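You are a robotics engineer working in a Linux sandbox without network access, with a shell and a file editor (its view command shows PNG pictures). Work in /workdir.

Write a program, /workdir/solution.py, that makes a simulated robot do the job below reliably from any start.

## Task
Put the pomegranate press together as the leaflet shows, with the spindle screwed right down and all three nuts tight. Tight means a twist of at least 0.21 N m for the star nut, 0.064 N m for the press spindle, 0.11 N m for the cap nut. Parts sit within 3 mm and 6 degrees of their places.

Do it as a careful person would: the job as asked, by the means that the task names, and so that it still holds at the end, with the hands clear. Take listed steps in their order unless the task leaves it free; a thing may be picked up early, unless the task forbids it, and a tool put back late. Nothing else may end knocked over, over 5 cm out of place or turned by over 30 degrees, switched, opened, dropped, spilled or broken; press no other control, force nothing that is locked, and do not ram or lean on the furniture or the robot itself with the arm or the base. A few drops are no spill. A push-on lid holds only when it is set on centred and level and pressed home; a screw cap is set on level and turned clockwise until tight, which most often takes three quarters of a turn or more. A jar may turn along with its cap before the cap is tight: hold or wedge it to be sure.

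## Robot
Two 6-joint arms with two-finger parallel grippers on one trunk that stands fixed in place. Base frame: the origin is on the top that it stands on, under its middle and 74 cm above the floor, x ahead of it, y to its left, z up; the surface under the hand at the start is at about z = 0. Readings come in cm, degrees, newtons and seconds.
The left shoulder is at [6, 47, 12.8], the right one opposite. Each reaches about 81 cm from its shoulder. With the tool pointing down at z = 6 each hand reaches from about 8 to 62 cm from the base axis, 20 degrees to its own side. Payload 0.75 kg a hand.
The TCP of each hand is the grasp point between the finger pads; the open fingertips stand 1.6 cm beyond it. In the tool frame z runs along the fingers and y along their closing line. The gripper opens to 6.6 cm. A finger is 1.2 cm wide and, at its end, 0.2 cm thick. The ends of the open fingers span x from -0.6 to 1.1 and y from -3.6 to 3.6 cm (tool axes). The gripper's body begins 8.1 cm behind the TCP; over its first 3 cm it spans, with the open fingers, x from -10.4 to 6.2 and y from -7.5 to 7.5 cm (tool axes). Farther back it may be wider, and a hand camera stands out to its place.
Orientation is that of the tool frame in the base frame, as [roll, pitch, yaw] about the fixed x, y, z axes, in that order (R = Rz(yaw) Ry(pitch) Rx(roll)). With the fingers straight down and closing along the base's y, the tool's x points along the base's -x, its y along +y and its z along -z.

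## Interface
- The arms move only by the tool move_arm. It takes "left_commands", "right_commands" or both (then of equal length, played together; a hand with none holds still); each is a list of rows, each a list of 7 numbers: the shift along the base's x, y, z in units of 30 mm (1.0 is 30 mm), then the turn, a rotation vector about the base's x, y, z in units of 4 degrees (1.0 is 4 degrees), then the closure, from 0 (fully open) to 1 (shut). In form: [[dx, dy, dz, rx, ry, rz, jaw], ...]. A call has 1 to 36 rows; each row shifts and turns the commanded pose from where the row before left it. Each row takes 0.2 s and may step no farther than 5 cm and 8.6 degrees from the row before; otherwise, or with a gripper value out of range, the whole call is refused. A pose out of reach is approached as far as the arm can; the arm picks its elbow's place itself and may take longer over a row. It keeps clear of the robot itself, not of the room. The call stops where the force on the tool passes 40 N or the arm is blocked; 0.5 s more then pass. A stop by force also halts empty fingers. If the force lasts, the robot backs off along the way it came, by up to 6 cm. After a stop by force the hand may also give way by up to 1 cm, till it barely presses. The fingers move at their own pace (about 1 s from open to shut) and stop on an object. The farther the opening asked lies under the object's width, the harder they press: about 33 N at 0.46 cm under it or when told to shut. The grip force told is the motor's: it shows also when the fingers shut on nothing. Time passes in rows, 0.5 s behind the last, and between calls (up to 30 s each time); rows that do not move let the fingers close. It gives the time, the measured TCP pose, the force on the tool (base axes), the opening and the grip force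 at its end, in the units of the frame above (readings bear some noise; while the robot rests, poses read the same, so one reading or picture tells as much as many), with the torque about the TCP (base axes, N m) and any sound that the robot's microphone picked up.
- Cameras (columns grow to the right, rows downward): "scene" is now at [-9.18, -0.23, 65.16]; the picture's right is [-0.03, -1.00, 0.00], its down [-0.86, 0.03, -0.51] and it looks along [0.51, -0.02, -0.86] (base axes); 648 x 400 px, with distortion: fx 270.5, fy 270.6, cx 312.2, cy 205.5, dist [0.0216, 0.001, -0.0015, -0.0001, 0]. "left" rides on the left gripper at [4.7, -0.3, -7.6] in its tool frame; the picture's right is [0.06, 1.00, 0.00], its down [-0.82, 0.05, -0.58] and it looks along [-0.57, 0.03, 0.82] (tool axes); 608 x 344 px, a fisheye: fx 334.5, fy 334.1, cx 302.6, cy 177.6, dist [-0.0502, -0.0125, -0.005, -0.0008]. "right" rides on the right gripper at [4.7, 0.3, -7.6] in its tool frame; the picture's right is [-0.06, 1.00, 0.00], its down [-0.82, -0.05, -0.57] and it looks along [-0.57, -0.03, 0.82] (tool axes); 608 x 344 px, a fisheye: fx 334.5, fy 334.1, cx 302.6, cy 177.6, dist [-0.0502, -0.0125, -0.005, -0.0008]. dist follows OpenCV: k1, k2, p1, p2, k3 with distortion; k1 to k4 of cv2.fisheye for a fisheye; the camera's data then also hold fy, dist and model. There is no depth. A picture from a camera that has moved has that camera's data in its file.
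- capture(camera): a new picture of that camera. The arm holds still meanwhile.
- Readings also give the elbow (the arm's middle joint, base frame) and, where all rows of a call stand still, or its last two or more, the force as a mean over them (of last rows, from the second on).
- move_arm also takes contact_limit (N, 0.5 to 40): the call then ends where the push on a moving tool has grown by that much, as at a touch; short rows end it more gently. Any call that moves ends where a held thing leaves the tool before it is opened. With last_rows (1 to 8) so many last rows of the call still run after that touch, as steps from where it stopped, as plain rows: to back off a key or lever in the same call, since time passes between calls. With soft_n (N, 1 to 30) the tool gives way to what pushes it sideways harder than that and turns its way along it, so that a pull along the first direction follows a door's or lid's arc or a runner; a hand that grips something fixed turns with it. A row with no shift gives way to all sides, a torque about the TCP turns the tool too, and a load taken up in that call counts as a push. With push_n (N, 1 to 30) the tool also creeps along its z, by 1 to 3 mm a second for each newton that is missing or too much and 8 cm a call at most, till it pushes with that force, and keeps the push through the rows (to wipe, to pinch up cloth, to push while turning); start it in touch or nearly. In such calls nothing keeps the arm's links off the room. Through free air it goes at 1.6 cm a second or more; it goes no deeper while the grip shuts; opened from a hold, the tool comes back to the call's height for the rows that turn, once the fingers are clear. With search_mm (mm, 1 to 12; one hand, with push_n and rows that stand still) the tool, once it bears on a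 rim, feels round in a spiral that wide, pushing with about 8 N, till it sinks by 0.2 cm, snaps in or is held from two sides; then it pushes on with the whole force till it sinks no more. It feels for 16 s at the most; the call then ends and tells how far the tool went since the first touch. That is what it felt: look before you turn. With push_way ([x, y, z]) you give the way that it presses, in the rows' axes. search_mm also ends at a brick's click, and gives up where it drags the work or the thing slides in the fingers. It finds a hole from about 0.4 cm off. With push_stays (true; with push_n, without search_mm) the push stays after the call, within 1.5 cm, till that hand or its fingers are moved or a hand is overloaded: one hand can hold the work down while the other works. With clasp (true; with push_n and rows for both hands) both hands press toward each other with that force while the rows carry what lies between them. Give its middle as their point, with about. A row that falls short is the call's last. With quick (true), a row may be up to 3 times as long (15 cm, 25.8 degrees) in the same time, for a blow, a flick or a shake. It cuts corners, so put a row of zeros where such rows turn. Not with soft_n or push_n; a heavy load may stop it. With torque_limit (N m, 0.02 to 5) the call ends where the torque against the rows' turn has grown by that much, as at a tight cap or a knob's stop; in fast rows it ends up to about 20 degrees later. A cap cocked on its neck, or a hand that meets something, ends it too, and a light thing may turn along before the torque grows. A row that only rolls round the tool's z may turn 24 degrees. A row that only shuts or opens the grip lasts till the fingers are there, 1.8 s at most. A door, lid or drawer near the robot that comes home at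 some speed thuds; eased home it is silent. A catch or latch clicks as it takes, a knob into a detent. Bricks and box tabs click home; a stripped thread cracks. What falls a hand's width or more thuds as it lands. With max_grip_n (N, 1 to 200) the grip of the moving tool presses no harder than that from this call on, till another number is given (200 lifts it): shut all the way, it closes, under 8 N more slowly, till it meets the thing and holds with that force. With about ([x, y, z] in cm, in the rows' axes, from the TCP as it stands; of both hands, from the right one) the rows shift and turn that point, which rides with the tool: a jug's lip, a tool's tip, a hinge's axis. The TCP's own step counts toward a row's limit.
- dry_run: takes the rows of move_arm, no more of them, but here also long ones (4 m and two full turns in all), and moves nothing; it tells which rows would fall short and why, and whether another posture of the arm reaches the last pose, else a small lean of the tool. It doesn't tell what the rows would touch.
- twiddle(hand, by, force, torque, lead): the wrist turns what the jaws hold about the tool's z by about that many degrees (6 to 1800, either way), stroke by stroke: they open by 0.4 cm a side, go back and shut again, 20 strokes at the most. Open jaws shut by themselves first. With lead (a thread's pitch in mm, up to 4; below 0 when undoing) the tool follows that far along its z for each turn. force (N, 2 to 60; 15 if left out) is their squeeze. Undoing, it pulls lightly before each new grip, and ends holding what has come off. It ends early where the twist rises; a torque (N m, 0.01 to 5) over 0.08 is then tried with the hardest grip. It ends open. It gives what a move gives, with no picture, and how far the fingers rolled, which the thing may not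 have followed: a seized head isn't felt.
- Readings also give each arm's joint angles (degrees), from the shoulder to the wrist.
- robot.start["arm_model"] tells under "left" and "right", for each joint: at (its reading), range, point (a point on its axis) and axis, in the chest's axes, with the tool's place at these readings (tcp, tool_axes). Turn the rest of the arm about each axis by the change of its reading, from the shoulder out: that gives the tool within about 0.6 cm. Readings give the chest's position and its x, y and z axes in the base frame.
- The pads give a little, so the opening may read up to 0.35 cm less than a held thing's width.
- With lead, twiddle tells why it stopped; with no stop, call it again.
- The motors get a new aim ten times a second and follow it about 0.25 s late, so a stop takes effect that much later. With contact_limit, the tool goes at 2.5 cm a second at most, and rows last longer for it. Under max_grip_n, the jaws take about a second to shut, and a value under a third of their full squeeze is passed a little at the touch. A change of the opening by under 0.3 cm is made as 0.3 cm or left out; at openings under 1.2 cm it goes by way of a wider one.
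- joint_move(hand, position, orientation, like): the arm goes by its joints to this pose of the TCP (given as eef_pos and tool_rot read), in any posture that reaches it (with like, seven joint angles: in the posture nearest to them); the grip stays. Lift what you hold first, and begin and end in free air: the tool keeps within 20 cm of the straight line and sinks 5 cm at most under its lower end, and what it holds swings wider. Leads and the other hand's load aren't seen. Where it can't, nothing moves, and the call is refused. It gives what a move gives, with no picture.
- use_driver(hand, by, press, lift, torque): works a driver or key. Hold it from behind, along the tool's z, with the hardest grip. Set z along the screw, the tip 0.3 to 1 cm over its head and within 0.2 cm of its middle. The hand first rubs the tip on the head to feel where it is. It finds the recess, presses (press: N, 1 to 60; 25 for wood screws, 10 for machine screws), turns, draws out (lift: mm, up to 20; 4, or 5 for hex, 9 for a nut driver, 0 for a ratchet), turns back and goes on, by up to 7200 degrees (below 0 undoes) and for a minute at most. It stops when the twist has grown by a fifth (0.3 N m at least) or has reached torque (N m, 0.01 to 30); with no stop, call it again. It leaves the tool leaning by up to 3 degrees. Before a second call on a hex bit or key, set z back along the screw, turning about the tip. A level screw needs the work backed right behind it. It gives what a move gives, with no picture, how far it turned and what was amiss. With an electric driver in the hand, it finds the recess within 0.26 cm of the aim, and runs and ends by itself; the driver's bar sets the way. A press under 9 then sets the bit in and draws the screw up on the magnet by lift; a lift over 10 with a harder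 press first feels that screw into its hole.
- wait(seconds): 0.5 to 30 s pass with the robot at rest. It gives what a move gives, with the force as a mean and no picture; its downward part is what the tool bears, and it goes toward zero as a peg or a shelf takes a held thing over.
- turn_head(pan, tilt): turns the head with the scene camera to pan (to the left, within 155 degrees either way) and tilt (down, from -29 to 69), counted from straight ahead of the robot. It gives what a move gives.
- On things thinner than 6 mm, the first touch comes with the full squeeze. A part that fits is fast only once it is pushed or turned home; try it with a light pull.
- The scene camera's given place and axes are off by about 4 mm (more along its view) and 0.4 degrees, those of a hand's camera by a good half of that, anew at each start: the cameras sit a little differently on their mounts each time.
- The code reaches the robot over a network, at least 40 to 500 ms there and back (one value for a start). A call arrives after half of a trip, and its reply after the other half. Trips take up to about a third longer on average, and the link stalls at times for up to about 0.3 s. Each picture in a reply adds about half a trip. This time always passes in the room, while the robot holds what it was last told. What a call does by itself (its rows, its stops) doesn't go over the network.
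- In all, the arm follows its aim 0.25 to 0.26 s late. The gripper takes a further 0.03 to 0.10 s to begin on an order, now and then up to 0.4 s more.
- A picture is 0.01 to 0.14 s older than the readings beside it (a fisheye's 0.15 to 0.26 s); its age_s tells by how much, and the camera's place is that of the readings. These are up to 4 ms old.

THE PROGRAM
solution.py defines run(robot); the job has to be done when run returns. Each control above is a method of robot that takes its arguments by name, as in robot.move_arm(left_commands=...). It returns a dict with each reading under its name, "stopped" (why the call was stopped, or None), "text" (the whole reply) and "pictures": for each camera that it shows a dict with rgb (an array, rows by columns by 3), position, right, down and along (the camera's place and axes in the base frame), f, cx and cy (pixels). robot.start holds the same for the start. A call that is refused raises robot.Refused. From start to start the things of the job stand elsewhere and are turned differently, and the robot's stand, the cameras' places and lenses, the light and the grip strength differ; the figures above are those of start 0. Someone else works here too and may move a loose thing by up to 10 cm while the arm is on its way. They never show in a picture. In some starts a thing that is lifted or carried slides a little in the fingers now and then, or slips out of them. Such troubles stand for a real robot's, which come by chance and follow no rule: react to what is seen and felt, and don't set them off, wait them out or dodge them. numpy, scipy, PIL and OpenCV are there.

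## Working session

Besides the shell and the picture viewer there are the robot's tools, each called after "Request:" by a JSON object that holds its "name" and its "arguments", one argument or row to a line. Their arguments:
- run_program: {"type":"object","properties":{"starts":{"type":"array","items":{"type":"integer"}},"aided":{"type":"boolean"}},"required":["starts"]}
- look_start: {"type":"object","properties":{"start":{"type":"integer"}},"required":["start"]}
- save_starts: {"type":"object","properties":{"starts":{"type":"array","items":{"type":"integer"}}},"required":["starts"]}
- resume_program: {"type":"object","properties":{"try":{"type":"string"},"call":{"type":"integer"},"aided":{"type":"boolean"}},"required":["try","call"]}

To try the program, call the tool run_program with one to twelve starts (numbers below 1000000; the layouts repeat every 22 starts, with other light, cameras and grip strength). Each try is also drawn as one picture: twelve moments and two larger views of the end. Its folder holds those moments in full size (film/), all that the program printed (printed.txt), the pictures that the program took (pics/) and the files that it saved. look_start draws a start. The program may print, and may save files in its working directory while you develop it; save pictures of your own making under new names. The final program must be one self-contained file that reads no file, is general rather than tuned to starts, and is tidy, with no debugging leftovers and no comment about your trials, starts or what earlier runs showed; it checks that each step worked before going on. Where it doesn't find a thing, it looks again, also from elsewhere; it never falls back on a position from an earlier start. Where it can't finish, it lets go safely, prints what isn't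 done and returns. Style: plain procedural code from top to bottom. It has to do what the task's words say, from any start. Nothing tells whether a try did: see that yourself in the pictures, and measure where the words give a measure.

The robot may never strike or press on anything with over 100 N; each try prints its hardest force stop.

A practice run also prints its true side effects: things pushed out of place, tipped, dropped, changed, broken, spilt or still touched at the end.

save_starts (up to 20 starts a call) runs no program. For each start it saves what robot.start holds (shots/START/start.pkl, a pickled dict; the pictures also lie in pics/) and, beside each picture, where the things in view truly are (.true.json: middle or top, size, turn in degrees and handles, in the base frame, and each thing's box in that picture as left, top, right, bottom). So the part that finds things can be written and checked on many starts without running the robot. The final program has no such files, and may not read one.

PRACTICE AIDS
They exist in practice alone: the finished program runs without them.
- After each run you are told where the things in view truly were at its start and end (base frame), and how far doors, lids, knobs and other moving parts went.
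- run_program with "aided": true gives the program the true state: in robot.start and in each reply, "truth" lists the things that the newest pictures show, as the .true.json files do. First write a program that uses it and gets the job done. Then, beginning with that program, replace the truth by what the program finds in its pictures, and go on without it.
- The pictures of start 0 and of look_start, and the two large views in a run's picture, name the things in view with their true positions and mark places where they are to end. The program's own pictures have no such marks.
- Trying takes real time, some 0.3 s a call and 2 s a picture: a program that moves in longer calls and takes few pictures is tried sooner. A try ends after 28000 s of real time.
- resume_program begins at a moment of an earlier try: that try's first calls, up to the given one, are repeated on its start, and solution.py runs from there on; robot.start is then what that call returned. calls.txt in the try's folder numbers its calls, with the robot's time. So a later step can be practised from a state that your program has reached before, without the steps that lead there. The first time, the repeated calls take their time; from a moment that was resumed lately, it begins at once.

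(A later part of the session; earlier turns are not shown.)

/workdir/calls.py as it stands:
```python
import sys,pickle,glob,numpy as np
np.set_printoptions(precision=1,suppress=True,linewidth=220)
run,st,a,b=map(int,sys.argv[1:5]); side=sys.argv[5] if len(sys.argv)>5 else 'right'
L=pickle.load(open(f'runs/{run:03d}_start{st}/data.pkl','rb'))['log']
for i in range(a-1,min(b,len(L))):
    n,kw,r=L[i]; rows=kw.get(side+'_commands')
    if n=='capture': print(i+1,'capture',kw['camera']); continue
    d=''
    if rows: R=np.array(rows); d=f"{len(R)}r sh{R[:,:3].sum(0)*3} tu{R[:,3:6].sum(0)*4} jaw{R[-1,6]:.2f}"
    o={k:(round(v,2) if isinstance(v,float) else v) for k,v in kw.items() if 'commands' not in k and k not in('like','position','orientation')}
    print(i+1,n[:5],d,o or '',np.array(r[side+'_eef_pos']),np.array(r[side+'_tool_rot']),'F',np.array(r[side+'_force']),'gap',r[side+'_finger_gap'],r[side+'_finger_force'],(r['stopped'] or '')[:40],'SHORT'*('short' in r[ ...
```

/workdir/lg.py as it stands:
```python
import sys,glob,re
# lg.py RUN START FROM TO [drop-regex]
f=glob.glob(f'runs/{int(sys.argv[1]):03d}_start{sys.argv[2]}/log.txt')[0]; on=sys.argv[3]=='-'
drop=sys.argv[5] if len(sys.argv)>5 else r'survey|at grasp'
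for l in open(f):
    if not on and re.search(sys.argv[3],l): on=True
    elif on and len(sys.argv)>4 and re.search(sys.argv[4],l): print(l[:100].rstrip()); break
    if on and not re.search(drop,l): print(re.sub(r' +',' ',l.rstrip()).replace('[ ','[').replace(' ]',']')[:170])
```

```bash
cd /workdir && cat q35.py; for s in 232 234 236 237 238 239 240 241 242; do echo "--- $s"; grep -E -B4 -A1 "^Trouble" runs/038_start$s/log.txt | grep -v "washer 2" | cut -c1-190 | tail -14; done
```

```text
exec(open('rp.py').read())
import os
SE={'cup':CUP_RING,'catcher':CUP_RING}
for d in sorted(glob.glob(f'runs/{sys.argv[1]}_*')):
    L=open(d+'/log.txt').read(); marks={m[0]:int(m[1]) for m in re.findall(r'== (.*?) call \d+ shot (\d+)',L)}
    rows={}
    for f in sorted(glob.glob(d+'/shots/*.pkl')):
        s=pickle.load(open(f,'rb')); T=truth_things(s['truth']); i=int(f[-7:-4])
        if 'base' not in T: continue
        for k in ('cup','catcher','pan','disc','basket','plunger','bar'):
            if k in T and k in marks and i>=marks[k]: rows.setdefault(k,[]).append((inv(T['base'])@T[k])[:2,3]-SE.get(k,(0,0)))
    print(d[-3:],' '.join(f"{k} {norm(v[0]):.2f}>{norm(np.mean(v[-12:],0)):.2f}" for k,v in rows.items()),'| pl',rows.get('plunger',[0])[0],np.mean(rows.get('plunger',[0])[-12:],0),'bas',np.mean(rows.get('basket',[0])[-12:],0))
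--- 232
  look 0.36 0.86 [-0.02  0.01 -0.01] 0
  at grasp [0.08 0.06 0.18] [ 0.01 -0.05 -0.16 -0.22  0.18 -0.2 ]
  gap 1.46 17.9
   held 0.14 19 [ 0.   -0.03  0.04 -0.21 -0.    1.59]
Trouble: the plunger does not sit in the fingers as it should.
  ? call 278 shot 70 t 734.0 est [ 37.25 -10.66  14.29] [([37.1, -9.8, 12.5], 1)]
--- 234
== spindle call 784 shot 151 t=1802.8
  grasp -9
  handover right 1.48 (5.6, array([ 14.5, -12. ]))
  look 0.41 0.65 [-0.76  1.02  0.21] -28
Trouble: no free way to a pose.
  ? call 791 shot 152 t 1828.6 est [ 20.42 -47.07   0.24] [([20.6, -46.7, 0.0], 0)]
--- 236
  look 0.21 0.73 [ 0.2   0.07 -0.03] 0
  at grasp [0.   0.1  0.54] [-0.14  0.04 -0.48 -0.49  0.52  0.  ]
  ? call 571 shot 137 t 1393.8 est [ 48.37 -35.79   1.46] [([31.9, -4.1, 17.6], 0), ([48.5, -36.1, 0.8], 0)]
  survey {'star 1': 0.66, 'star 2': 0.53, 'cap': 0.56, 'grip': 0.61} []
  grasp 1.99
  look 0.22 0.73 [-0.6   1.47 -0.03] 0
  ? call 579 shot 139 t 1417.7 est [ 49.22 -37.11   1.59] [([31.9, -4.1, 17.6], 0), ([48.9, -35.6, 0.8], 0)]
--
== star 2 call 846 shot 179 t=2011.8
  grasp 1.4
  rack 0.39 [-0.09  0.    0.11  0.    0.03  0.68]
  spindle 0.67 [ 52.51 -29.41   1.3 ] 27
Trouble: the spindle can't be taken that way.
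  ? call 849 shot 180 t 2019.2 est [ 48.91 -31.23   1.3 ] [([56.1, -27.5, 1.4], 92)]
--- 237
  seated 0.36@0.16 0.36@0.17 0.29@0.19 [ 0.06 -0.05] | true [-6.86 -0.02 17.7 ] tilt 0 yaw -97 base [ 35.6 -15.1 -91. ]
== star 1 call 595 shot 125 t=1280.1
  grasp 1.7
  look 0.47 0.79 [-0.31  0.21  0.05] -19
Trouble: the star 2 can't be taken that way.
  ? call 599 shot 126 t 1292.4 est [ 35.75 -28.45   0.06] [([35.7, -8.2, 17.7], 0), ([35.7, -27.8, 0.0], 0)]
--- 238
   down 0.8 0.13 0.83 [0.03 0.07] [1.8, 4.8, 10.0]
   held 0.26 40 [-0.01  0.03  0.57 -0.01  0.08  2.99]
   threaded 0.26 [-0.1 -0.1] 1.7 | true [-6.81  0.15 18.61] tilt 26 yaw 23 base [ 32.   -8.5 -74. ]
   held 0.24 40 [-0.03  0.02 -0.03  0.71 40.52  1.92]
Trouble: the washer 1 does not sit in the fingers as it should.
  ? call 443 shot 105 t 987.6 est [29.23 -1.82 21.64] [([30.1, -2.0, 21.4], 26), ([46.4, -44.9, 1.6], 0)]
--- 239
  look 0.4 0.88 [ 0.01 -0.01 -0.01] 0
  at grasp [0.04 0.03 0.14] [-0.06  0.01 -0.14  0.01  0.01 -0.15]
  gap 5.39 16.7
  !! 203 move_arm stopped in row 7 (left hand): the held thing left the tool; the commanded pose is now the measured one []
Trouble: the disc slipped out of the fingers.
  ? call 203 shot 54 t 491.1 est [13.14 15.65  0.  ] [([12.7, 15.6, 0.0], 0)]
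--
  look 0.33 0.7 [ 0.01 -0.01 -0.  ] 0
  at grasp [ 0.05  0.04 -0.06] [-0.06  0.03  0.07  0.51 -0.13 -0.05]
  gap 5.39 17.4
  !! 228 move_arm stopped in row 18 (left hand): the held thing left the tool; the commanded pose is now the measured one []
Trouble: the disc slipped out of the fingers.
  ? call 228 shot 60 t 561.2 est [14.48  1.96  0.  ] [([12.5, 16.1, 0.0], 0)]
--- 240
  calibrated left [0.92 1.29 0.8  1.05 1.44] [-0.35 -0.11 -0.1   0.54  1.58  2.38  0.35  0.    0.35 -0.05  0.01  0.07]
  handover left 1.64 (0.24, array([13., -3.]))
  look 0.49 0.87 [ 0.03 -0.01 -0.02] 0
  look 0.03 0.25 [-0.34  0.74  0.01] 0
Trouble: the pan is not where it was seen.
  ? call 145 shot 45 t 316.4 est [39.35 20.36 -0.03] [([42.5, 27.3, 0.0], 0)]
--
  look 0.41 0.75 [-0.01 -0.01 -0.01] 0
  at grasp [0.04 0.03 0.03] [ 0.06 -0.01 -0.04 -0.08  0.19  0.14]
  gap 5.37 18.2
  !! 245 move_arm stopped in row 7 (left hand): the held thing left the tool; the commanded pose is now the measured one []
Trouble: the disc slipped out of the fingers.
  ? call 245 shot 67 t 559.0 est [ 6.4  16.83  0.  ] [([7.3, 16.6, 0.0], 0)]
--- 241
   down 0.9 0.22 2.29 [-0.37  0.14] [-8.1, -10.6, 22.5]
   down 0.9 0.33 2.36 [-0.49  0.13] [-7.9, -9.6, 21.1]
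   down 0.9 0.45 2.4 [-0.59  0.16] [-5.4, -9.5, 26.9]
  !! 212 move_arm stopped in row 13 (right hand): the held thing left the tool; the commanded pose is now the measured one []
Trouble: the pan slipped out of the fingers.
  ? call 212 shot 52 t 587.0 est [ 29.03 -18.73   6.27] [([29.2, -19.0, 17.7], 1)]
--- 242
  look 0.45 0.68 [-0.32  0.58  0.11] -2
  look 0.45 0.93 [ 0.05  0.01 -0.1 ] 0
  look 0.44 0.93 [ 0.   -0.02  0.01] 0
  at grasp [-0.51  0.18  2.2 ] [ 0.2   0.05 -2.2  -0.5  -0.99  0.06]
Trouble: the hand does not get to the grip.
  ? call 820 shot 159 t 1949.6 est [ 22.01 -46.88   0.05] [([21.9, -46.6, 0.0], 0)]
--
  grasp 2.79
  look 0.39 0.94 [-0.42  0.64  0.06] 0
  look 0.37 0.95 [-0.03 -0.    0.05] 0
  look 0.01 0.0 [-0.19  0.08 -0.  ] 0
Trouble: the cap is not where it was seen.
  ? call 881 shot 173 t 2128.4 est [ 31.24 -43.92   0.11] [([28.1, -37.1, 0.0], 0)]
```

```bash
cd /workdir && python q35.py 038; python lg.py 38 241 '== catcher' '== pan' | cut -c1-170 | tail -42; python lg.py 38 232 '== basket' '== plunger' | cut -c1-170 | tail -40
```

```text
231 cup 0.11>0.06 catcher 0.04>0.04 pan 0.13>0.13 disc 0.12>0.12 basket 0.12>0.15 plunger 0.23>0.23 bar 0.15>0.15 | pl [-0.13 -0.19] [-0.13 -0.19] bas [-0.13 -0.09]
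232 cup 0.04>0.08 catcher 0.09>0.21 pan 0.17>0.15 disc 0.02>0.15 basket 0.15>0.23 plunger 0.23>0.25 bar 0.15>0.15 | pl [-0.03  0.22] [-0.02  0.25] bas [-0.03  0.22]
233 cup 0.06>0.08 catcher 0.04>0.15 pan 0.14>0.02 disc 0.11>0.02 basket 0.11>0.11 plunger 0.11>0.02 bar 0.12>0.14 | pl [0.   0.11] [ 0.   -0.02] bas [ 0.1  -0.05]
234 cup 0.07>0.04 catcher 0.19>0.10 pan 0.12>0.06 disc 0.13>0.21 basket 0.21>0.21 plunger 0.30>0.30 bar 0.09>0.14 | pl [-0.07 -0.29] [-0.07 -0.29] bas [-0.08 -0.19]
235 cup 0.08>0.06 catcher 0.13>0.11 pan 0.14>0.08 disc 0.16>0.11 basket 0.11>0.13 plunger 0.03>0.03 bar 0.16>0.13 | pl [-0.   -0.03] [-0.   -0.03] bas [ 0.02 -0.12]
236 cup 0.04>0.04 catcher 0.11>0.18 pan 0.21>0.18 disc 0.12>0.12 basket 0.05>0.22 plunger 0.05>0.12 bar 0.05>0.05 | pl [-0.02 -0.05] [-0.12 -0.03] bas [-0.21 -0.01]
237 cup 0.14>0.01 catcher 0.14>0.12 pan 0.07>0.10 disc 0.06>0.16 basket 0.19>0.12 plunger 0.06>0.06 bar 0.11>0.06 | pl [-0.06 -0.  ] [-0.06 -0.  ] bas [-0.06  0.1 ]
238 cup 0.04>0.08 catcher 0.12>0.08 pan 0.05>0.11 disc 0.12>0.07 basket 0.21>0.09 plunger 0.26>0.23 bar 0.07>0.07 | pl [-0.24 -0.08] [-0.2  -0.12] bas [-0.08 -0.05]
239 cup 0.01>0.11 catcher 0.11>0.24 pan 0.07>0.14 disc 0.17>0.11 basket 0.11>0.20 plunger 0.21>0.21 bar 0.14>0.04 | pl [-0.06 -0.2 ] [-0.06 -0.2 ] bas [ 0.04 -0.2 ]
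240 cup 0.10>0.05 catcher 0.01>0.11 pan 0.11>0.11 disc 0.12>0.12 basket 0.15>0.02 plunger 0.02>0.02 bar 0.08>0.08 | pl [ 0.01 -0.02] [ 0.01 -0.02] bas [ 0.01 -0.02]
241 cup 0.04>0.11 catcher 0.11>0.17 pan 0.02>0.10 disc 0.20>0.20 basket 0.12>0.20 plunger 0.12>0.12 bar 0.12>0.12 | pl [-0.07 -0.1 ] [-0.07 -0.1 ] bas [-0.17 -0.1 ]
242 cup 0.10>0.10 catcher 0.14>0.20 pan 0.13>0.08 disc 0.14>0.00 basket 0.10>0.10 plunger 0.10>0.00 bar 0.10>0.00 | pl [ 0.  -0.1] [0. 0.] bas [ 0.  -0.1]
 down 0.9 0.22 1.98 [-0.18 -0.05] [-10.7, -9.2, 14.0]
 down 0.9 0.33 2.02 [-0.21 -0.05] [-9.9, -8.7, 13.4]
 down 0.9 0.45 2.04 [-0.29 -0.11] [-6.3, -5.1, 15.8]
 held 0.46 18 [0.01 0. -0.03 -0.62 3.01 0.77]
 line up 0.46 [0.28 -0.09 1.14 -4.21 -176.1 -3.04]
 held 0.48 18 [0.01 0. -0.02 0.07 0.39 0.05]
 est-true (mid) [0.14 -0.04 0.07] tilt 0.5 1.0 yaw -0.7
 down 12.1 0.13 12.75 [-0.05 -0.04] [-5.4, -4.8, 6.5]
 held 0.41 18 [0.01 -0.02 -0.04 0.76 -2.89 -0.08]
 line up 0.46 [0.27 -0.1 1.2 -4.22 -178.6 -1.69]
 held 0.51 18 [0.04 0.01 0.03 0.13 -1.85 0.31]
 est-true (mid) [0.21 -0.02 -0.1] tilt 1.8 3.0 yaw -0.6
 down 12.1 0.13 12.83 [0. 0.02] [-4.6, -6.6, 8.1]
 held 0.5 18 [0.03 -0. 0.01 0.13 -3.31 0.02]
 line up 0.47 [0.2 -0.1 1.16 4.73 176.13 1.06]
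 held 0.5 18 [-0. -0. 0.01 -0.09 -0.5 -0.08]
 est-true (mid) [0.2 -0.08 0.03] tilt 0.3 1.0 yaw -0.3
 down 12.1 0.13 12.12 [-0.04 0.] [-2.1, -2.5, -0.9]
 held 0.52 18 [-0.01 -0. 0.03 -0.26 0.28 0.42]
 threaded 0.52 [-0.85 -0.49] 2.2 | true [-0.09 0.01 18.26] tilt 2 yaw -0 base [29.1 -19. 174.]
 down 11.4 0 11.55 [-0.07 -0.01] [6.1, 3.6, 2.1]
 held 0.51 18 [-0. 0. 0. 0.03 0.04 0.02]
 threaded 0.51 [-1.22 -1.24] 0.4 | true [-0.09 -0.01 17.73] tilt 1 yaw -0 base [29.1 -19. 174.]
 down 10.5 0.16 10.47 [0.03 0.04] [-1.8, -2.8, -1.1]
 down 8.9 0 8.94 [0.04 0.03] [6.2, 4.8, -0.1]
 down 7.3 0 7.28 [-0.02 0.02] [0.9, -0.1, 1.2]
 down 5.7 0 6.17 [-0.03 0.11] [-3.9, -5.5, 15.9]
 down 5.7 0.22 6.03 [-0.14 0.06] [-4.9, -6.4, 6.7]
 down 4.1 0 4.56 [-0.12 0.23] [-1.9, -5.7, 6.6]
 down 4.1 0.22 4.33 [-0.25 0.21] [-2.9, -7.3, 5.0]
 down 2.5 0 2.74 [-0.25 0.26] [3.5, -1.5, 2.2]
 down 0.9 0 2.22 [-0.35 0.2] [0.5, -5.9, 26.0]
 down 0.9 0.22 2.29 [-0.37 0.14] [-8.1, -10.6, 22.5]
 down 0.9 0.33 2.36 [-0.49 0.13] [-7.9, -9.6, 21.1]
 down 0.9 0.45 2.4 [-0.59 0.16] [-5.4, -9.5, 26.9]
 !! 212 move_arm stopped in row 13 (right hand): the held thing left the tool; the commanded pose is now the measured one []
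Trouble: the pan slipped out of the fingers.
 ? call 212 shot 52 t 587.0 est [29.03 -18.73 6.27] [([29.2, -19.0, 17.7], 1)]
 seated 0.00@0.00 0.00@0.60 0.00@1.20 [0. 0.] | true [0.01 -0.02 6.2] tilt 0 yaw -0 base [29.7 -19.2 177.]
 seated 0.52@0.03 0.42@0.04 0.23@0.76 [0.01 0.02] | true [0.01 -0.02 6.2] tilt 0 yaw -0 base [29.7 -19.2 177.]
 seated 0.50@0.21 0.40@0.24 0.40@0.26 [-0.09 0.05] | true [-0.13 -8.51 3.7] tilt 0 yaw -23 base [29.7 -19.2 177.]
== pan call 221 shot 56 t=609.2
== basket call 264 shot 66 t=697.8
 grasp 1.71
 look 0.45 0.73 [0.82 0.48 0.1] 0
 look 0.39 0.9 [0.04 -0.05 -0.04] 0
 look 0.36 0.86 [-0.02 0.01 -0.01] 0
 gap 1.46 17.9
 held 0.14 19 [0. -0.03 0.04 -0.21 -0. 1.59]
Trouble: the plunger does not sit in the fingers as it should.
 ? call 278 shot 70 t 734.0 est [37.25 -10.66 14.29] [([37.1, -9.8, 12.5], 1)]
 held 0.1 31 [-0.01 0. -0.01 -0.01 -0. -0.06]
 grasp 1.99
 look 0.36 0.78 [0.26 0.55 -0.05] 0
 look 0.45 0.86 [0.04 -0.01 0.09] 0
 look 0.42 0.8 [-0.02 0. -0.02] 0
 gap 1.46 17.4
 held 0.4 14 [0.01 -0.01 -0. -0.12 -0.15 -0.28]
 line up 0.53 [0.29 -0.01 0.5 -0.44 179.71 0.18]
 held 0.36 14 [0. 0. -0. -0.06 -0.14 -0.12]
 est-true (mid) [0.06 -0.07 0.04] tilt 0.2 1.0 yaw
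 down 3.63 0.13 3.73 [-0.01 -0.03] [-3.5, -3.9, -1.7]
 down 2.03 0 2.05 [-0.06 -0.11] [7.3, 7.7, 1.3]
 down 0.43 0 0.84 [-0.1 -0.15] [4.2, 6.1, 1.0]
 down -0.12 0 0.2 [-0.1 -0.15] [1.0, 2.1, 2.7]
 held 0.21 19 [0.02 0. 0.01 0.06 0.12 0.23]
 est-true (mid) [0.03 -0.05 0.04] tilt 0.1 1.0 yaw
 centred [-0.01 -0.01 -0.53 -0.08 -0.04 -0.13] [0.01 0.04]
 seated 0.33@-0.09 0.25@0.16 0.22@0.46 [0.02 0.15] | true [-0.03 0.22 7.8] tilt 0 yaw -64 base [36.8 -10. -66.]
== plunger call 321 shot 79 t=848.6
```

```bash
cd /workdir && python lg.py 38 242 '== spindle' '== grip' | cut -c1-170 | head -12;  python calls.py 38 242 808 824 | cut -c1-170; python lg.py 38 239 '== pan' '== disc' | cut -c1-170 | head -32; python calls.py 38 239 196 204 left | cut -c1-200
```

```text
== spindle call 810 shot 156 t=1925.5
 grasp 1.74
 look 0.45 0.68 [-0.32 0.58 0.11] -2
 look 0.45 0.93 [0.05 0.01 -0.1] 0
 look 0.44 0.93 [0. -0.02 0.01] 0
Trouble: the hand does not get to the grip.
 ? call 820 shot 159 t 1949.6 est [22.01 -46.88 0.05] [([21.9, -46.6, 0.0], 0)]
 grasp 0.04
 handover right 1.76 (5.6, array([10. , -10.5]))
 look 0.47 0.62 [-0.07 -0.04 0.05] 0
 look 0.43 0.76 [0.08 0.04 -0.05] 0
 look 0.41 0.76 [0.02 -0.01 -0.05] 0
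808 move_ 2r sh[0. 0. 0.] tu[0. 0. 0.] jaw0.38 {'max_grip_n': 200} [ 30.2 -10.3  19.7] [178.2  -1.6 171.1] F [1.9 1.2 1.1] gap 4.1 0.1  
809 move_ 10r sh[-0.  -0.1  3.5] tu[ 0.  -0.   0.3] jaw0.38  [ 30.2 -10.4  23. ] [178.4  -1.6 171.3] F [ 0.3  0.7 -0.1] gap 4.1 0.0  
810 capture right
811 move_ 2r sh[0. 0. 0.] tu[0. 0. 0.] jaw0.00 {'max_grip_n': 200} [ 30.2 -10.4  23.1] [178.3  -1.6 171.3] F [1.5 0.8 0.4] gap 6.57 0.0  
812 move_ 36r sh[ -6.1 -35.  -17. ] tu[ -3.7  30.9 -34.2] jaw0.00  [ 24.2 -45.4   7.5] [-164.3  -27.5  133.5] F [0.2 0.  2.6] gap 6.57 0.1  
813 move_ 3r sh[ 0.2 -0.   0.4] tu[-0.3 -1.   0. ] jaw0.00  [ 24.1 -45.4   7.4] [-164.2  -27.6  133.5] F [-1.8  0.1 -1.4] gap 6.57 0.0  
814 capture right
815 move_ 21r sh[-1.6 -1.3 -3.3] tu[ -1.6 -24.4  -3.2] jaw0.00  [ 22.5 -46.7   4.3] [178.9  -9.3 135.7] F [ 0.9 -0.5 -1.8] gap 6.57 0.1  
816 move_ 5r sh[-0.2  0.  -0.1] tu[0.4 1.2 0. ] jaw0.00  [ 22.2 -46.6   4.2] [179.5 -10.5 135.6] F [ 1.5  0.6 -4.4] gap 6.57 0.1  
817 capture right
818 move_ 9r sh[ 0.  -0.  -2.1] tu[-0.5 -0.6 -0.1] jaw0.00  [ 22.2 -46.6   4.2] [179.5 -10.5 135.6] F [-0.2 -0.2  0.7] gap 6.57 0.0  SHORT
819 move_ 5r sh[ 0.4 -0.  -2. ] tu[-0.9 -1.7 -0.1] jaw0.00  [ 22.2 -46.6   4.2] [179.6 -10.5 135.6] F [0.9 0.5 0.1] gap 6.57 0.0  SHORT
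820 capture right
821 move_ 10r sh[0.2 0.  3.7] tu[ 0.1 -0.8  0.3] jaw0.00  [ 22.1 -46.6   7.8] [179.  -10.1 136.1] F [-2.2  1.  -0.8] gap 6.57 0.1  
822 move_ 18r sh[ 4.9 -6.8 19.3] tu[-4.3 -9.3 24.5] jaw0.00  [ 27.3 -53.5  26.8] [177.9  -1.2 160.8] F [ 1.   0.1 -1.7] gap 6.57 0.1  
823 turn_  {'pan': 0, 'tilt': 56} [ 27.3 -53.5  26.8] [177.9  -1.2 160.8] F [ 0.5 -0.7 -0.8] gap 6.57 0.1  
824 capture scene
== pan call 190 shot 51 t=460.0
 grasp -9
 handover left 2.39 (5.44, array([14.5, 1.5]))
 look 0.45 0.94 [0.01 -0.18 0.01] 0
 look 0.43 0.91 [0.03 -0.03 0.01] 0
 look 0.4 0.88 [0.01 -0.01 -0.01] 0
 gap 5.39 16.7
 !! 203 move_arm stopped in row 7 (left hand): the held thing left the tool; the commanded pose is now the measured one []
Trouble: the disc slipped out of the fingers.
 ? call 203 shot 54 t 491.1 est [13.14 15.65 0.] [([12.7, 15.6, 0.0], 0)]
 examined 0.44 [12.89 16.02 0.54] 0 [(0.44, 0), (0.44, 1), (0.44, 0), (0.44, 0)]
 grasp -9
 handover left 2.39 (5.44, array([14.5, 1.5]))
 look 0.46 0.96 [-0.01 0.03 -0.02] 0
 look 0.37 0.82 [0.01 -0.06 -0.] 0
 look 0.33 0.7 [0.01 -0.01 -0.] 0
 gap 5.39 17.4
 !! 228 move_arm stopped in row 18 (left hand): the held thing left the tool; the commanded pose is now the measured one []
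Trouble: the disc slipped out of the fingers.
 ? call 228 shot 60 t 561.2 est [14.48 1.96 0.] [([12.5, 16.1, 0.0], 0)]
 examined 0.47 [14.48 4.53 0.59] 1 [(0.47, 1), (0.47, 1), (0.47, 0), (0.47, 0)]
 grasp 2.39
 look 0.48 0.93 [0.06 0.07 -0.08] 0
 look 0.39 0.61 [-0.04 0.04 0.03] 0
 look 0.36 0.65 [-0.01 0.01 0.04] 0
 gap 5.36 18.7
 held 0.33 14 [0. -0. 0.04 0.07 0.08 -0.06]
 line up 0.48 [0.4 -0. 1.21 0.09 -179.63 0.1]
 held 0.43 14 [0. -0. -0. -0.11 -0. -0.06]
 est-true (mid) [-0.05 0.06 -0.01] tilt 0.1 0.0 yaw
 down 0.18 0.13 0.18 [-0.07 -0.01] [1.9, 1.8, 3.1]
 down -0.12 0 0.01 [-0.04 -0.09] [3.8, 7.6, 0.0]
196 move_ 9r sh[ 3.   1.6 -3.2] tu[-0.1  0.2 -0.2] jaw0.00  [13.6 15.7  3.7] [ 179.9    2.3 -157. ] F [ 0.5 -3.   0.4] gap 6.58 0.1  
197 move_ 5r sh[-0.   0.1  0. ] tu[ 0.6 -0.2  0. ] jaw0.00  [13.6 15.8  3.7] [ 179.9    2.5 -156.5] F [ 0.9 -2.7 -1.2] gap 6.58 0.1  
198 capture left
199 move_ 9r sh[-0. -0. -2.] tu[-0.5  0.4 -0.2] jaw0.00  [13.6 15.9  1.8] [ 179.7    2.  -156.9] F [ 0.7 -3.2  1.8] gap 6.58 0.1  
200 capture left
201 move_ 2r sh[0. 0. 0.] tu[0. 0. 0.] jaw1.00 {'max_grip_n': 20} [13.6 15.9  1.8] [ 179.8    2.1 -156.8] F [ 1.4 -2.6  1.6] gap 5.39 16.9  
202 move_ 2r sh[0. 0. 0.] tu[0. 0. 0.] jaw1.00 {'max_grip_n': 20} [13.6 15.9  1.8] [ 179.8    2.1 -156.8] F [-0.3 -2.   2.1] gap 5.39 16.7  
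203 move_ 7r sh[0.1 0.1 1.5] tu[ 0.1 -0.2  0.3] jaw1.00  [13.6 16.1  2.9] [ 179.2    2.4 -156.7] F [ 0.4 -0.3 -1.6] gap 3.95 0.1 stopped in row 7 (left hand): the held t 
204 move_ 2r sh[0. 0. 0.] tu[0. 0. 0.] jaw0.22 {'max_grip_n': 200} [13.6 16.1  2.9] [ 179.2    2.3 -156.7] F [-0.1 -0.7 -0.2] gap 5.2 0.0  
```

```bash
cd /workdir && for d in runs/03[02478]_start*; do grep -H -B1 "slipped out" $d/log.txt | grep -v "^--" | sed 's/runs.//; s/.log.txt//; s/the held thing.*//; s/move_arm stopped in//; s/slipped.*//' | tr '\n' ' ' | sed 's/$/\n/' ; done | grep -v "^$" | cut -c1-260; cat runs/03[02478]_start*/log.txt | grep "^Trouble" | sed 's/ [12]//' | sort | uniq -c | sort -rn
```

```text
030_start135-  !! 743  row 16 (right hand):  030_start135:Trouble: the spindle  
030_start142-  !! 223  row 11 (right hand):  030_start142:Trouble: the disc  
032_start165-  !! 381  row 9 (right hand):  032_start165:Trouble: the tube 2  
032_start166-  !! 133  row 10 (left hand):  032_start166:Trouble: the pan  
032_start168-  !! 214  row 7 (right hand):  032_start168:Trouble: the disc  
032_start173-   threaded 0.25 [0.23 0.23] 1.3 | true [-6.19 -0.03 19.3 ] tilt 90 yaw -75 base [27.4 -6.1  4. ] 032_start173:Trouble: the washer 1  
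034_start216-  !! 162  row 10 (right hand):  034_start216:Trouble: the pan  
037_start225-  !! 245  row 34 (right hand):  037_start225:Trouble: the pan  
038_start239-  !! 203  row 7 (left hand):  038_start239:Trouble: the disc  038_start239-  !! 228  row 18 (left hand):  038_start239:Trouble: the disc  
038_start240-  !! 245  row 7 (left hand):  038_start240:Trouble: the disc  
038_start241-  !! 212  row 13 (right hand):  038_start241:Trouble: the pan  
     15 Trouble: no free way to a pose.
      9 Trouble: the spindle is not to be found.
      9 Trouble: the pan is not where it was seen.
      8 Trouble: the washer is not where it was seen.
      7 Trouble: the washer is not to be found.
      7 Trouble: the star is not to be found.
      7 Trouble: the cup is not where it was seen.
      6 Trouble: the star is not where it was seen.
      5 Trouble: the spindle is not where it was seen.
      5 Trouble: the fingers did not close on the washer.
      5 Trouble: the disc slipped out of the fingers.
      4 Trouble: the place of the cup is not seen as it should be.
      4 Trouble: the pan slipped out of the fingers.
      4 Trouble: the hand does not get to the grip.
      3 Trouble: the star can't be taken that way.
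      3 Trouble: the disc is not where it was seen.
      3 Trouble: the catcher is not where it was seen.
      3 Trouble: the cap is not where it was seen.
      3 Trouble: the bar is not where it was seen.
      2 Trouble: the washer is not on its seat.
      2 Trouble: the star is not on its seat.
      2 Trouble: the fingers did not close on the star.
      2 Trouble: the disc can't be taken that way.
      1 Trouble: the washer slipped out of the fingers.
      1 Trouble: the washer does not sit in the fingers as it should.
      1 Trouble: the washer does not go into its place.
      1 Trouble: the tube slipped out of the fingers.
      1 Trouble: the spindle slipped out of the fingers.
      1 Trouble: the spindle does not go into its place.
      1 Trouble: the spindle can't be taken that way.
      1 Trouble: the plunger does not sit in the fingers as it should.
      1 Trouble: the place of the tube is not seen as it should be.
      1 Trouble: the place of the spindle is not seen as it should be.
      1 Trouble: the pan does not go into its place.
      1 Trouble: the pan can't be taken.
      1 Trouble: the hand does not get to the pan.
      1 Trouble: the grip is not where it was seen.
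      1 Trouble: the grip does not go over the square.
      1 Trouble: the fingers did not close on the disc.
      1 Trouble: the fingers did not close on the catcher.
      1 Trouble: the catcher is not on its seat.
      1 Trouble: the catcher can't be taken that way.
      1 Trouble: the basket is not where it was seen.
      1 Trouble: the bar does not go into its place.
```

```bash
cd /workdir && cat src/e_parts.py | sed -n 1,167p
```

```text
from b_solid import *
# ---------------------------------------------------------------- the parts of the press (cm, each standing on z = 0)

RODS, ROD_TOP, THREAD_END = (-6.8, 6.8), 19.0, 17.3
CUP_RING = (0.0, -8.4)
PEGS, RIDGES = (-10.5, -5.5), (5.3, 9.9)
RACK_PLACES = {"tube": [(x, 0, 0.8) for x in PEGS], "washer": [(x, 0, 1.57) for x in RIDGES], "spindle": [(0, 0, 0.8)]}
LEAFLET = np.array([15.2, 21.25, 26.3])


def rounded(corners, radius, bend=4, between=10):
    corners = np.array(corners, float)
    arcs = []
    for before, corner, after in zip(np.roll(corners, 1, 0), corners, np.roll(corners, -1, 0)):
        u, v = unit(before - corner), unit(after - corner)
        half = np.arccos(u @ v) / 2
        centre = corner + unit(u + v) * radius / np.sin(half)
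        ends = corner + np.array([u, v]) * radius / np.tan(half) - centre
        arcs.append(centre + unit(np.linspace(*ends, bend)) * radius)
    return np.vstack([np.r_[a, np.linspace(a[-1], b[0], between + 2)[1:-1]] for a, b in zip(arcs, arcs[1:] + arcs[:1])])


def lobed(inner, outer, lobes, count):
    wave = (1 - np.cos(lobes * np.arange(count) * 2 * np.pi / count)) / 2
    return circle(inner + (outer - inner) * wave, count)


def turned(profile, rings, sides=()):
    """A round part from its profile, its sharp rims (radius, z, points) and its walls (r0, z0, r1, z1, points)."""
    shape = new_shape()
    add_lathe(shape, profile)
    for radius, z, count in rings:
        add_ring(shape, radius, z, count=count)
    for *wall, count in sides:
        add_side(shape, *wall, count=count)
    shape.posts = [(0, 0, max(r for r, _ in profile), max(z for _, z in profile))]
    return shape


def base_shape():
    shape = turned([(3.4, 1.4), (2.5, 2.2), (2.5, 5.2), (3.2, 6.1), (3.2, 6.2), (0, 6.2)], [(3.2, 6.2, 48)])
    outline = rounded([(8.96, 5.1), (-8.96, 5.1), (-8.96, -3.98), (-3.58, -11.91), (3.58, -11.91), (8.96, -3.98)], 2.0)
    add_hull(shape, [(*xy, z) for xy in outline * 0.985 for z in (0, 1.28)])
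    add_loop(shape, outline, 1.345)
    add_ring(shape, 2.6, 1.7, CUP_RING)
    shape.posts += [(0, -7.5, 5, 1.7)] + [(x, y, 5, 1.4) for x in (-4.6, 4.6) for y in (-3, 1.2)]
    for x in RODS:
        add_lathe(shape, [(1.3, 1.4), (1, 2.4), (1, 6.2), (0.39, 6.2), (0.39, 18.8), (0.27, ROD_TOP), (0, ROD_TOP)], (x, 0))
        add_ring(shape, 1, 6.21, (x, 0), 20)
        add_ring(shape, 0.27, ROD_TOP, (x, 0), 10)
        add_side(shape, 1, 2.7, 1, 6, (x, 0), 6)
        add_side(shape, 0.395, 6.5, 0.395, 17.2, (x, 0), 24)
        add_side(shape, 0.4, 17.5, 0.4, 18.7, (x, 0), 6)
        shape.posts += [(x, 0, 1, 6.2), (x, 0, 0.4, ROD_TOP)]
    return shape


def pan_shape():
    shape = turned([(0, 0), (4.68, 0), (4.68, 1.6), (4.44, 1.6), (4.42, 0.42), (0.28, 0.42), (0.28, 1.25), (0, 1.25)],
                   [(4.68, 1.6, 64), (4.44, 1.6, 64), (4.32, 0.42, 48), (4.68, 0, 48), (0.18, 1.28, 8)],
                   [(4.68, 0, 4.68, 1.6, 4), (0.28, 0.42, 0.28, 1.1, 3)])
    for x in RODS:
        side = np.sign(x)
        add_block(shape, (4.55 * side, 8.2 * side), (-1.28, 1.28), (0, 0.42), (10, 8))
        add_ring(shape, 0.47, 0.42, (x, 0), 20)
        add_block(shape, (0.53 * side, 0.74 * side), (-4.7, -7.75), (0, 1.16), (0, 10))
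        shape.posts.append((x, 0, 1.7, 0.45))
    shape.posts += [(0, -5.5, 1, 1.2), (0, -7, 1, 1.2)]
    return shape


def bar_shape():
    shape = new_shape()
    add_block(shape, (-8.2, 8.2), (-1.6, 1.6), (0, 1.8), (60, 14), foot=True)
    for x, radius in ((RODS[0], 0.475), (0, 0.68), (RODS[1], 0.475)):
        add_ring(shape, radius, 1.8, (x, 0), 24)
    shape.posts = [(x, 0, 1.8, 1.8) for x in np.linspace(-6.8, 6.8, 9)]
    return shape


def rack_shape():
    shape = turned([(1.29, 0.8), (1.29, 3), (0.62, 3), (0.62, 0.8)], [(1.29, 3, 32), (0.62, 3, 20), (1.29, 0.8, 24)],
                   [(1.29, 0.8, 1.29, 3, 5)])
    add_block(shape, (-12.48, 11.48), (-2.99, 2.99), (0, 0.78), (36, 10), foot=True)
    for x in RIDGES:
        add_block(shape, (x - 0.36, x + 0.36), (-2.48, 2.48), (0.78, 1.57), (2, 10))
        shape.posts += [(x, y, 0.4, 1.6) for y in np.linspace(-2.2, 2.2, 7)]
    shape.posts += [(x, 0, 0.5, 3.6) for x in PEGS]
    shape.posts += [(x, y, 1.55, 0.78) for x in np.linspace(-11, 10, 12) for y in (-1.5, 1.5)]
    return shape


def star_shape():
    shape = turned([(0.89, 0), (0.89, 0.7), (1.27, 0.7), (1.27, 1.59), (1.0, 1.72), (0, 1.8)], [(0.89, 0, 20)])
    for z in (0.7, 1.59):
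        add_loop(shape, lobed(1.3, 1.6, 6, 48), z)
    for angle in (30, 90, 150):
        add_hull(shape, apply(spin(angle), box((-1.52, 1.52), (-0.2, 0.2), (0.7, 1.57))))
    shape.posts = [(0, 0, 1.6, 1.8)]
    return shape


def square_edges(shape, half, z, count):
    corners = [(half, half, z), (-half, half, z), (-half, -half, z), (half, -half, z)]
    for a, b in zip(corners, corners[1:] + corners[:1]):
        add_line(shape, a, b, count)


def grip_shape():
    shape = turned([(2.6, 0), (2.69, 0.16), (2.69, 0.96), (2.56, 1.2), (0, 1.2)], [])
    for z in (0.16, 0.96):
        add_loop(shape, lobed(2.88, 2.715, 12, 96), z)
    square_edges(shape, 0.4, 1.2, 8)
    shape.posts = [(0, 0, 2.88, 1.2)]
    return shape


def spindle_shape():
    collar = [(1.2, 3.86), (1.31, 3.96), (1.31, 5.93), (1.2, 6.03)]
    shape = turned([(0, 0), (0.33, 0), (0.56, 0.7), (0.56, 3.86), *collar, (0.29, 6.03), (0.29, 8.1), (0, 8.2)],
                   [(0.33, 0, 10), *[(*rim, 32) for rim in collar], (0.2, 8.18, 14)],
                   [(0.33, 0, 0.52, 0.7, 3), (0.585, 0.8, 0.585, 3.8, 10), (1.31, 4, 1.31, 5.9, 8), (0.29, 7.3, 0.29, 8, 5)])
    add_hull(shape, box((-0.38, 0.38), (-0.38, 0.38), (6, 7.16)))
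    for z in (6.03, 7.17):
        square_edges(shape, 0.39, z, 3)
    for x, y, _ in box((-0.39, 0.39), (-0.39, 0.39), (0,)):
        add_line(shape, (x, y, 6), (x, y, 7.2), 5)
    shape.posts = [(0, 0, 1.3, 6), (0, 0, 0.5, 8.2)]
    return shape


def leaflet_shape():
    """The leaflet leans back from its lower edge."""
    shape = new_shape()
    corners = [(0, -LEAFLET[1], 0), (0, LEAFLET[1], 0), LEAFLET, LEAFLET * (1, -1, 1)]
    add_hull(shape, corners + [LEAFLET * (1, 1, 0), LEAFLET * (1, -1, 0)])
    for a, b in zip(corners, corners[1:] + corners[:1]):
        add_line(shape, a, b, 25)
    shape.posts = [(x, y, 3, 0.5) for x in (3, 8, 13) for y in np.linspace(-18.5, 18.5, 11)]
    return shape


SHAPES = {
    "leaflet": leaflet_shape(),
    "base": base_shape(),
    "rack": rack_shape(),
    "cup": turned([(0, 0), (2.39, 0), (2.39, 4), (2.13, 4), (2.08, 0.38), (0, 0.38)],
                  [(2.39, 4, 48), (2.13, 4, 48), (2.39, 0.05, 48), (2.03, 0.38, 32)], [(2.39, 0.3, 2.39, 3.7, 8)]),
    "catcher": turned([(0, 0), (1.7, 0), (1.9, 1.8), (2.71, 1.8), (2.71, 2), (1.82, 2), (1.52, 0.28), (0, 0.28)],
                      [(2.71, 2, 48), (1.82, 2, 48), (1.52, 0.28, 32)]),
    "pan": pan_shape(),
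    "disc": turned([(0, 0), (2.72, 0), (2.72, 1.0), (2.6, 1.2), (0, 1.2)], [(2.72, 1.1, 64), (0.31, 1.2, 20), (2.7, 0, 32)]),
    "basket": turned([(3.095, 0), (3.095, 5.5), (2.865, 5.5), (2.865, 0)],
                     [(3.095, 5.5, 64), (2.865, 5.5, 64), (3.095, 0, 48), (2.865, 0, 48)], [(3.095, 0.3, 3.095, 5.2, 12)]),
    "plunger": turned([(0, 0), (2.72, 0), (2.72, 0.45), (0.8, 0.45), (0.8, 5.8), (0, 5.8)],
                      [(2.72, 0, 48), (2.72, 0.45, 48), (0.8, 5.8, 24)], [(0.8, 0.45, 0.8, 5.8, 12)]),
    "tube": turned([(0.8, 0), (0.8, 9.1), (0.47, 9.1)], [(0.8, 9.1, 28), (0.47, 9.1, 18), (0.8, 0, 20)],
                   [(0.8, 0, 0.8, 9.1, 20)]),
    "bar": bar_shape(),
    "washer": turned([(0.44, 0), (0.8, 0), (0.8, 0.18), (0.44, 0.18)], [(0.8, 0.18, 28), (0.44, 0.18, 18), (0.8, 0, 28)]),
    "star": star_shape(),
    "spindle": spindle_shape(),
    "grip": grip_shape(),
    "cap": turned([(1.1, 0), (1.1, 1.3), (0.6, 1.65), (0, 1.8)], [(1.1, 0, 32), (1.1, 1.3, 32)], [(1.1, 0, 1.1, 1.3, 4)]),
}
ROUND = ("cup", "catcher", "disc", "basket", "plunger", "tube", "washer", "cap")
SHAPES["plunger"].posts = [(0, 0, 2.75, 0.5), (0, 0, 0.8, 5.8)]
```

```bash
cd /workdir && python lg.py 38 236 '== star 2' '== spindle' | cut -c1-170 | head -24; python lg.py 34 214 '== star 2' '== spindle' | cut -c1-170 | head -24;  cat src/f_room.py
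```

```text
== star 2 call 846 shot 179 t=2011.8
 grasp 1.4
 rack 0.39 [-0.09 0. 0.11 0. 0.03 0.68]
 spindle 0.67 [52.51 -29.41 1.3] 27
Trouble: the spindle can't be taken that way.
 ? call 849 shot 180 t 2019.2 est [48.91 -31.23 1.3] [([56.1, -27.5, 1.4], 92)]
 grasp -9
 handover right 2.34 (2.6, array([36. , -27.17]))
 rack 0.38 [-0.09 0.07 0.15 0.1 0.07 0.89]
 spindle 0.73 [52.35 -29.25 1.3] 28
 look 0.13 0.76 [0.14 -0.04 0.02] -179
 look 0.17 0.77 [0.01 0.03 0.04] -5
 gap 2.45 33.4
 held 0.3 104 [-0.04 0.07 -0.03 -0.03 0.1 -14.05]
 rack 0.41 [-0.05 0.01 0.04 0.08 -0.04 -0.15]
 spindle 0.84 [38.8 -29.92 1.3] -62
 look 0.34 0.68 [0.08 -0.22 0.07] 21
 look 0.3 0.68 [0.02 -0.01 0.1] 133
 gap 2.45 33.6
 held 0.42 56 [0. 0. 0.01 0.1 0.16 10.98]
 line up 0.45 [0.29 0. 0.89 -12.9 -134.67 5.44]
 held 0.43 56 [0.01 -0. -0.01 0.04 0.1 1.03]
 est-true (mid) [0.11 -0.05 -0.01] tilt 0.3 0.0 yaw
 down 3.0 0.13 3.15 [-0.06 0.] [-4.1, -4.1, 0.6]
== star 2 call 717 shot 141 t=1603.2
 grasp -9
 handover right 0.09 (1.13, array([34.17, -34.]))
 rack 0.42 [-0.02 0.14 0.06 -0. 0.01 -0.41]
 spindle 0.77 [52.96 -30.16 1.3] 45
 look 0.33 0.44 [0.05 0.29 0.06] 179
 look 0.34 0.43 [-0.01 0.01 0.08] -1
 gap 1.11 22.9
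 held 0.34 104 [0.02 -0. -0.03 0.36 -0.07 0.82]
 rack 0.53 [0.11 -0.36 -0.01 0.06 0.01 -0.92]
 spindle 0.91 [37.68 -32.05 1.3] 31
 look 0.25 0.68 [-0.05 0.1 0.] -1
 look 0.28 0.67 [0.03 -0. 0.11] -180
 gap 2.46 22.7
 held 0.39 56 [0. -0. -0.01 0.07 0.32 -0.31]
 line up 0.5 [0.31 -0. 0.91 0.37 -125.04 -0.09]
 held 0.4 56 [-0. -0. -0.01 0.01 0.3 -0.09]
 est-true (mid) [-0.11 -0.06 -0.01] tilt 0.6 1.0 yaw
 down 3.0 0.13 2.87 [0.15 0.01] [-0.6, -4.5, -1.3]
 held 0.42 8 [0. 0. -0. 0.08 0.24 -0.14]
 threaded 0.42 [-0.83 -0.83] 2.0 | true [0.1 0.07 16.7] tilt 2 yaw -62 base [33.6 -10.4 -87.]
 down 1.2 0 1.28 [0.12 0.01] [0.8, 9.0, -1.0]
 held 0.44 8 [-0.01 0. -0. -0.01 0.24 0.18]
 threaded 0.44 [-2.43 -2.43] 0.7 | true [0.14 0.03 15.1] tilt 1 yaw -62 base [33.6 -10.4 -87.]
from c_arm import *
from d_fit import *
from e_parts import *
# ---------------------------------------------------------------- keeping clear of things

ROBOT_POSTS = [(0, 0, 6.5, 4), (-2, 0, 5, 70), (6, 47, 11.3, 15), (6, -47, 11.3, 15), (6, 47, 8, 18), (6, -47, 8, 18),
               (-8, 47, 10, 8), (-8, -47, 10, 8)]
CRUISE = 8.0


def lattice(x, y, z, step):
    axes = [np.linspace(a, b, int(np.ceil(abs(b - a) / step)) + 1) for a, b in (x, y, z)]
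    return np.stack(np.meshgrid(*axes), -1).reshape(-1, 3)


def balls(points, radius):
    """Rows of x, y, z, the reach sideways and the reach downward."""
    return np.c_[points, np.full((len(points), 2), radius)]


HAND_BODY = np.vstack([balls(lattice((-2, 2), (-6.5, 6.5), (-10.5, -9.1), 1.7), 1.1),
                       balls(lattice((-9, -3), (-1, 1), (-14, -10.9), 2.0), 1.5),
                       balls(lattice((3.6, 5.4), (-0.5, 0.5), (-9, -7.4), 1.0), 1.1),
                       balls(lattice((0, 0), (0, 0), (-21, -13), 2.7), 4.0)])
FINGER = balls(np.vstack([lattice((0.02 - 0.36 * back, 0.95 + 0.2 * back), (0.12, 0.12 + 0.43 * min(back, 7)),
                                  (1.55 - back, 1.55 - back), 0.5 + 0.15 * back)
                          for back in (0, 0.6, 1.3, 2.1, 3, 4, 5.2, 6.5, 8)]), 0.15)


def hand_balls(gap):
    finger = FINGER + (0, gap / 2, 0, 0, 0)
    return np.vstack([HAND_BODY, finger, finger * (1, -1, 1, 1, 1)])


def link_balls(side, q):
    upper, fore, _ = arm_links(side, q)
    return balls(np.r_[apply(upper, np.outer([12, 18, 24, 30.6], UP)), apply(fore, np.outer([6, 12, 18, 24, 30], UP))], 3.6)


def posts_of(thing):
    """Upright cylinders (x, y, radius, top) that enclose the thing."""
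    T = world(thing)
    if tilt_of(T) < 20:
        return [(*apply(T, (x, y, top))[:2], radius, T[2, 3] + top) for x, y, radius, top in thing.shape.posts]
    return [(x, y, max(r0, r1), z + max(r0, r1)) for _, _, r0, z0, r1, z1 in thing.shape.skins if z1 > z0
            for x, y, z in apply(T, np.outer(np.linspace(z0 + 0.3, z1 - 0.3, int(z1 - z0) + 2), UP))]


def with_parts(job, holder):
    return [holder] + [thing for thing in job.things.values() if thing.parent is holder]


def in_hand(arm):
    return inv(arm.hand.T) @ world(arm.load)


def load_balls(arm):
    shape, held = arm.load.shape, in_hand(arm)
    if tilt_of(world(arm.load)) > 20:
        return balls(apply(held, shape.corners), 0.3)
    return np.array([(*apply(held, (x, y, 0)), radius, 0.1) for x, y, radius, _ in shape.posts])


def surroundings(job, arm, ignore=(), gap=None, load=True):
    """What the arm has to keep clear of, and the hand with whatever it carries."""
    carried = [other.load for other in job.arms.values()]
    posts = ROBOT_POSTS + [post for thing in job.things.values() if thing.seen
                           and not any(thing is other for other in [*ignore, *carried]) for post in posts_of(thing)]
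    other = job.arms["left" if arm.side == "right" else "right"]
    hand = hand_balls(arm.gap if gap is None else gap)
    if load and arm.load is not None:
        hand = np.r_[hand, load_balls(arm)]
    return Record(posts=np.array(posts + job.clutter), leaflet=job.things["leaflet"], wall=job.wall, hand=hand, side=arm.side,
                  other=np.r_[link_balls(other.side, other.q), balls(apply(hand_pose(other), np.outer([-2, -9, -16], UP)), 8)])


def clearance(room, T, floor=-9.0):
    """The least distance between the arm, with its tool at T, and its surroundings or a floor at this height."""
    q = inverse(room.side, T)
    if q is None:
        return -9.0
    moving = np.r_[np.c_[apply(T, room.hand[:, :3]), room.hand[:, 3:]], link_balls(room.side, q)[4:]]
    x, y, z, radius, drop = moving.T
    low = z - drop
    posts = room.posts[room.posts[:, 3] > low.min() - 6]
    posts = posts[norm(posts[:, :2] - T[:2, 3]) - posts[:, 2] < norm(moving[:, :2] - T[:2, 3]).max() + 8]
    gaps = np.maximum(np.hypot(x[:, None] - posts[:, 0], y[:, None] - posts[:, 1]) - posts[:, 2] - radius[:, None],
                      low[:, None] - posts[:, 3])
    deep, aside, _ = apply(inv(room.leaflet.T), moving[:, :3]).T
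    leaflet = np.max([0.5 * z - 0.866 * deep, np.abs(aside) - LEAFLET[1], z - LEAFLET[2]], axis=0) - radius
    coarse = moving[radius > 1]
    arms = norm(coarse[:, None, :3] - room.other[:, :3]) - coarse[:, 3:4] - room.other[:, 3] - 2
    return float(min(gaps.min(initial=10.0), leaflet.min(), (room.wall - x - radius).min(), low.min() - floor,
                     low[drop > 1].min() - 0.5, arms.min()))


def joint_path(a, b):
    steps = max(np.abs(b - a) / (3, 3, 3, 6, 5, 6.5))
    return list(np.linspace(a, b, int(np.ceil(steps)) + 1)[1:])


def line_path(arm, start, goal, step=1.0):
    """Motor angles along a straight line of the tool, or None where the arm can't follow it."""
    turn = rotvec(goal @ inv(start))
    count = max(1, int(np.ceil(max(norm(goal[:3, 3] - start[:3, 3]) / step, norm(turn) / 4))))
    path = [motor_angles(arm, pose(start[:3, 3] + (goal - start)[:3, 3] * t, rot(turn * t) @ start[:3, :3]))
            for t in np.arange(1, count + 1) / count]
    if any(q is None for q in path) or not within_limits(path[-1]) or np.abs(np.diff(path, axis=0)).max(initial=0) > 40:
        return None
    return path


def is_free(arm, room, path, margin):
    order = sorted(range(len(path)), key=lambda k: k % 4)
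    return all(clearance(room, true_pose(arm, path[k]), CRUISE - margin) > margin for k in order)


def ways_out(arm, room, T, margin):
    """Short paths from T up into free air, each a list of motor angles that begins at T."""
    first = motor_angles(arm, T)
    inward = unit((SHOULDER[arm.side] - T[:3, 3]) * (1, 1, 0))
    ways = [[first]] if is_free(arm, room, [first], margin) else []
    usual = [(0, direction) for direction in (UP, -T[:3, 2], unit(UP + 0.5 * inward), unit(UP + 1.5 * inward))]
    for lift, direction in usual + [(lift, unit((*xy, 1.2))) for lift in (3, 9) for xy in circle(1, 6)]:
        if lift and len(ways) > 2:
            break
        way, least, kept = [first], clearance(room, T), -6
        for distance in np.arange(1.5, 27, 1.5):
            step = shifted(T, UP * min(distance, lift) + direction * max(distance - lift, 0))
            q = motor_angles(arm, step)
            room_left = clearance(room, step) if within_limits(q, -1.5) else -9
            if room_left < min(margin, least - 0.15):
                break
            way, least = way + [q], max(least, room_left)
            if distance >= kept + 6 and is_free(arm, room, [q], margin):
                ways.append(way)
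                kept = distance
    return sorted(ways, key=len)


def plan(arm, room, goal, margin=1.8):
    """Motor angles that take the tool to the goal without touching anything, or None."""
    if not within_limits(motor_angles(arm, goal)):
        return None
    outs, ins = ways_out(arm, room, hand_pose(arm), margin), ways_out(arm, room, goal, margin)
    pairs = sorted(((a, b) for a in outs for b in ins), key=lambda pair: len(pair[0]) + len(pair[1]))
    for out, back in pairs[:30] + pairs[30::3]:
        middle = joint_path(out[-1], back[-1])
        if is_free(arm, room, middle, margin):
            return out[1:] + middle + back[-2::-1]
    for out, back in pairs[::-7][:8]:
        for shoulder, elbow, pitch in ((-15, 85, 105), (-30, 90, 100), (0, 70, 90)):
            high = [np.array([q[0], shoulder, elbow, 0, pitch, q[5]]) for q in (out[-1], back[-1])]
            middle = joint_path(out[-1], high[0]) + joint_path(*high) + joint_path(high[1], back[-1])
            if is_free(arm, room, middle, margin):
                return out[1:] + middle + back[-2::-1]
    return None
```

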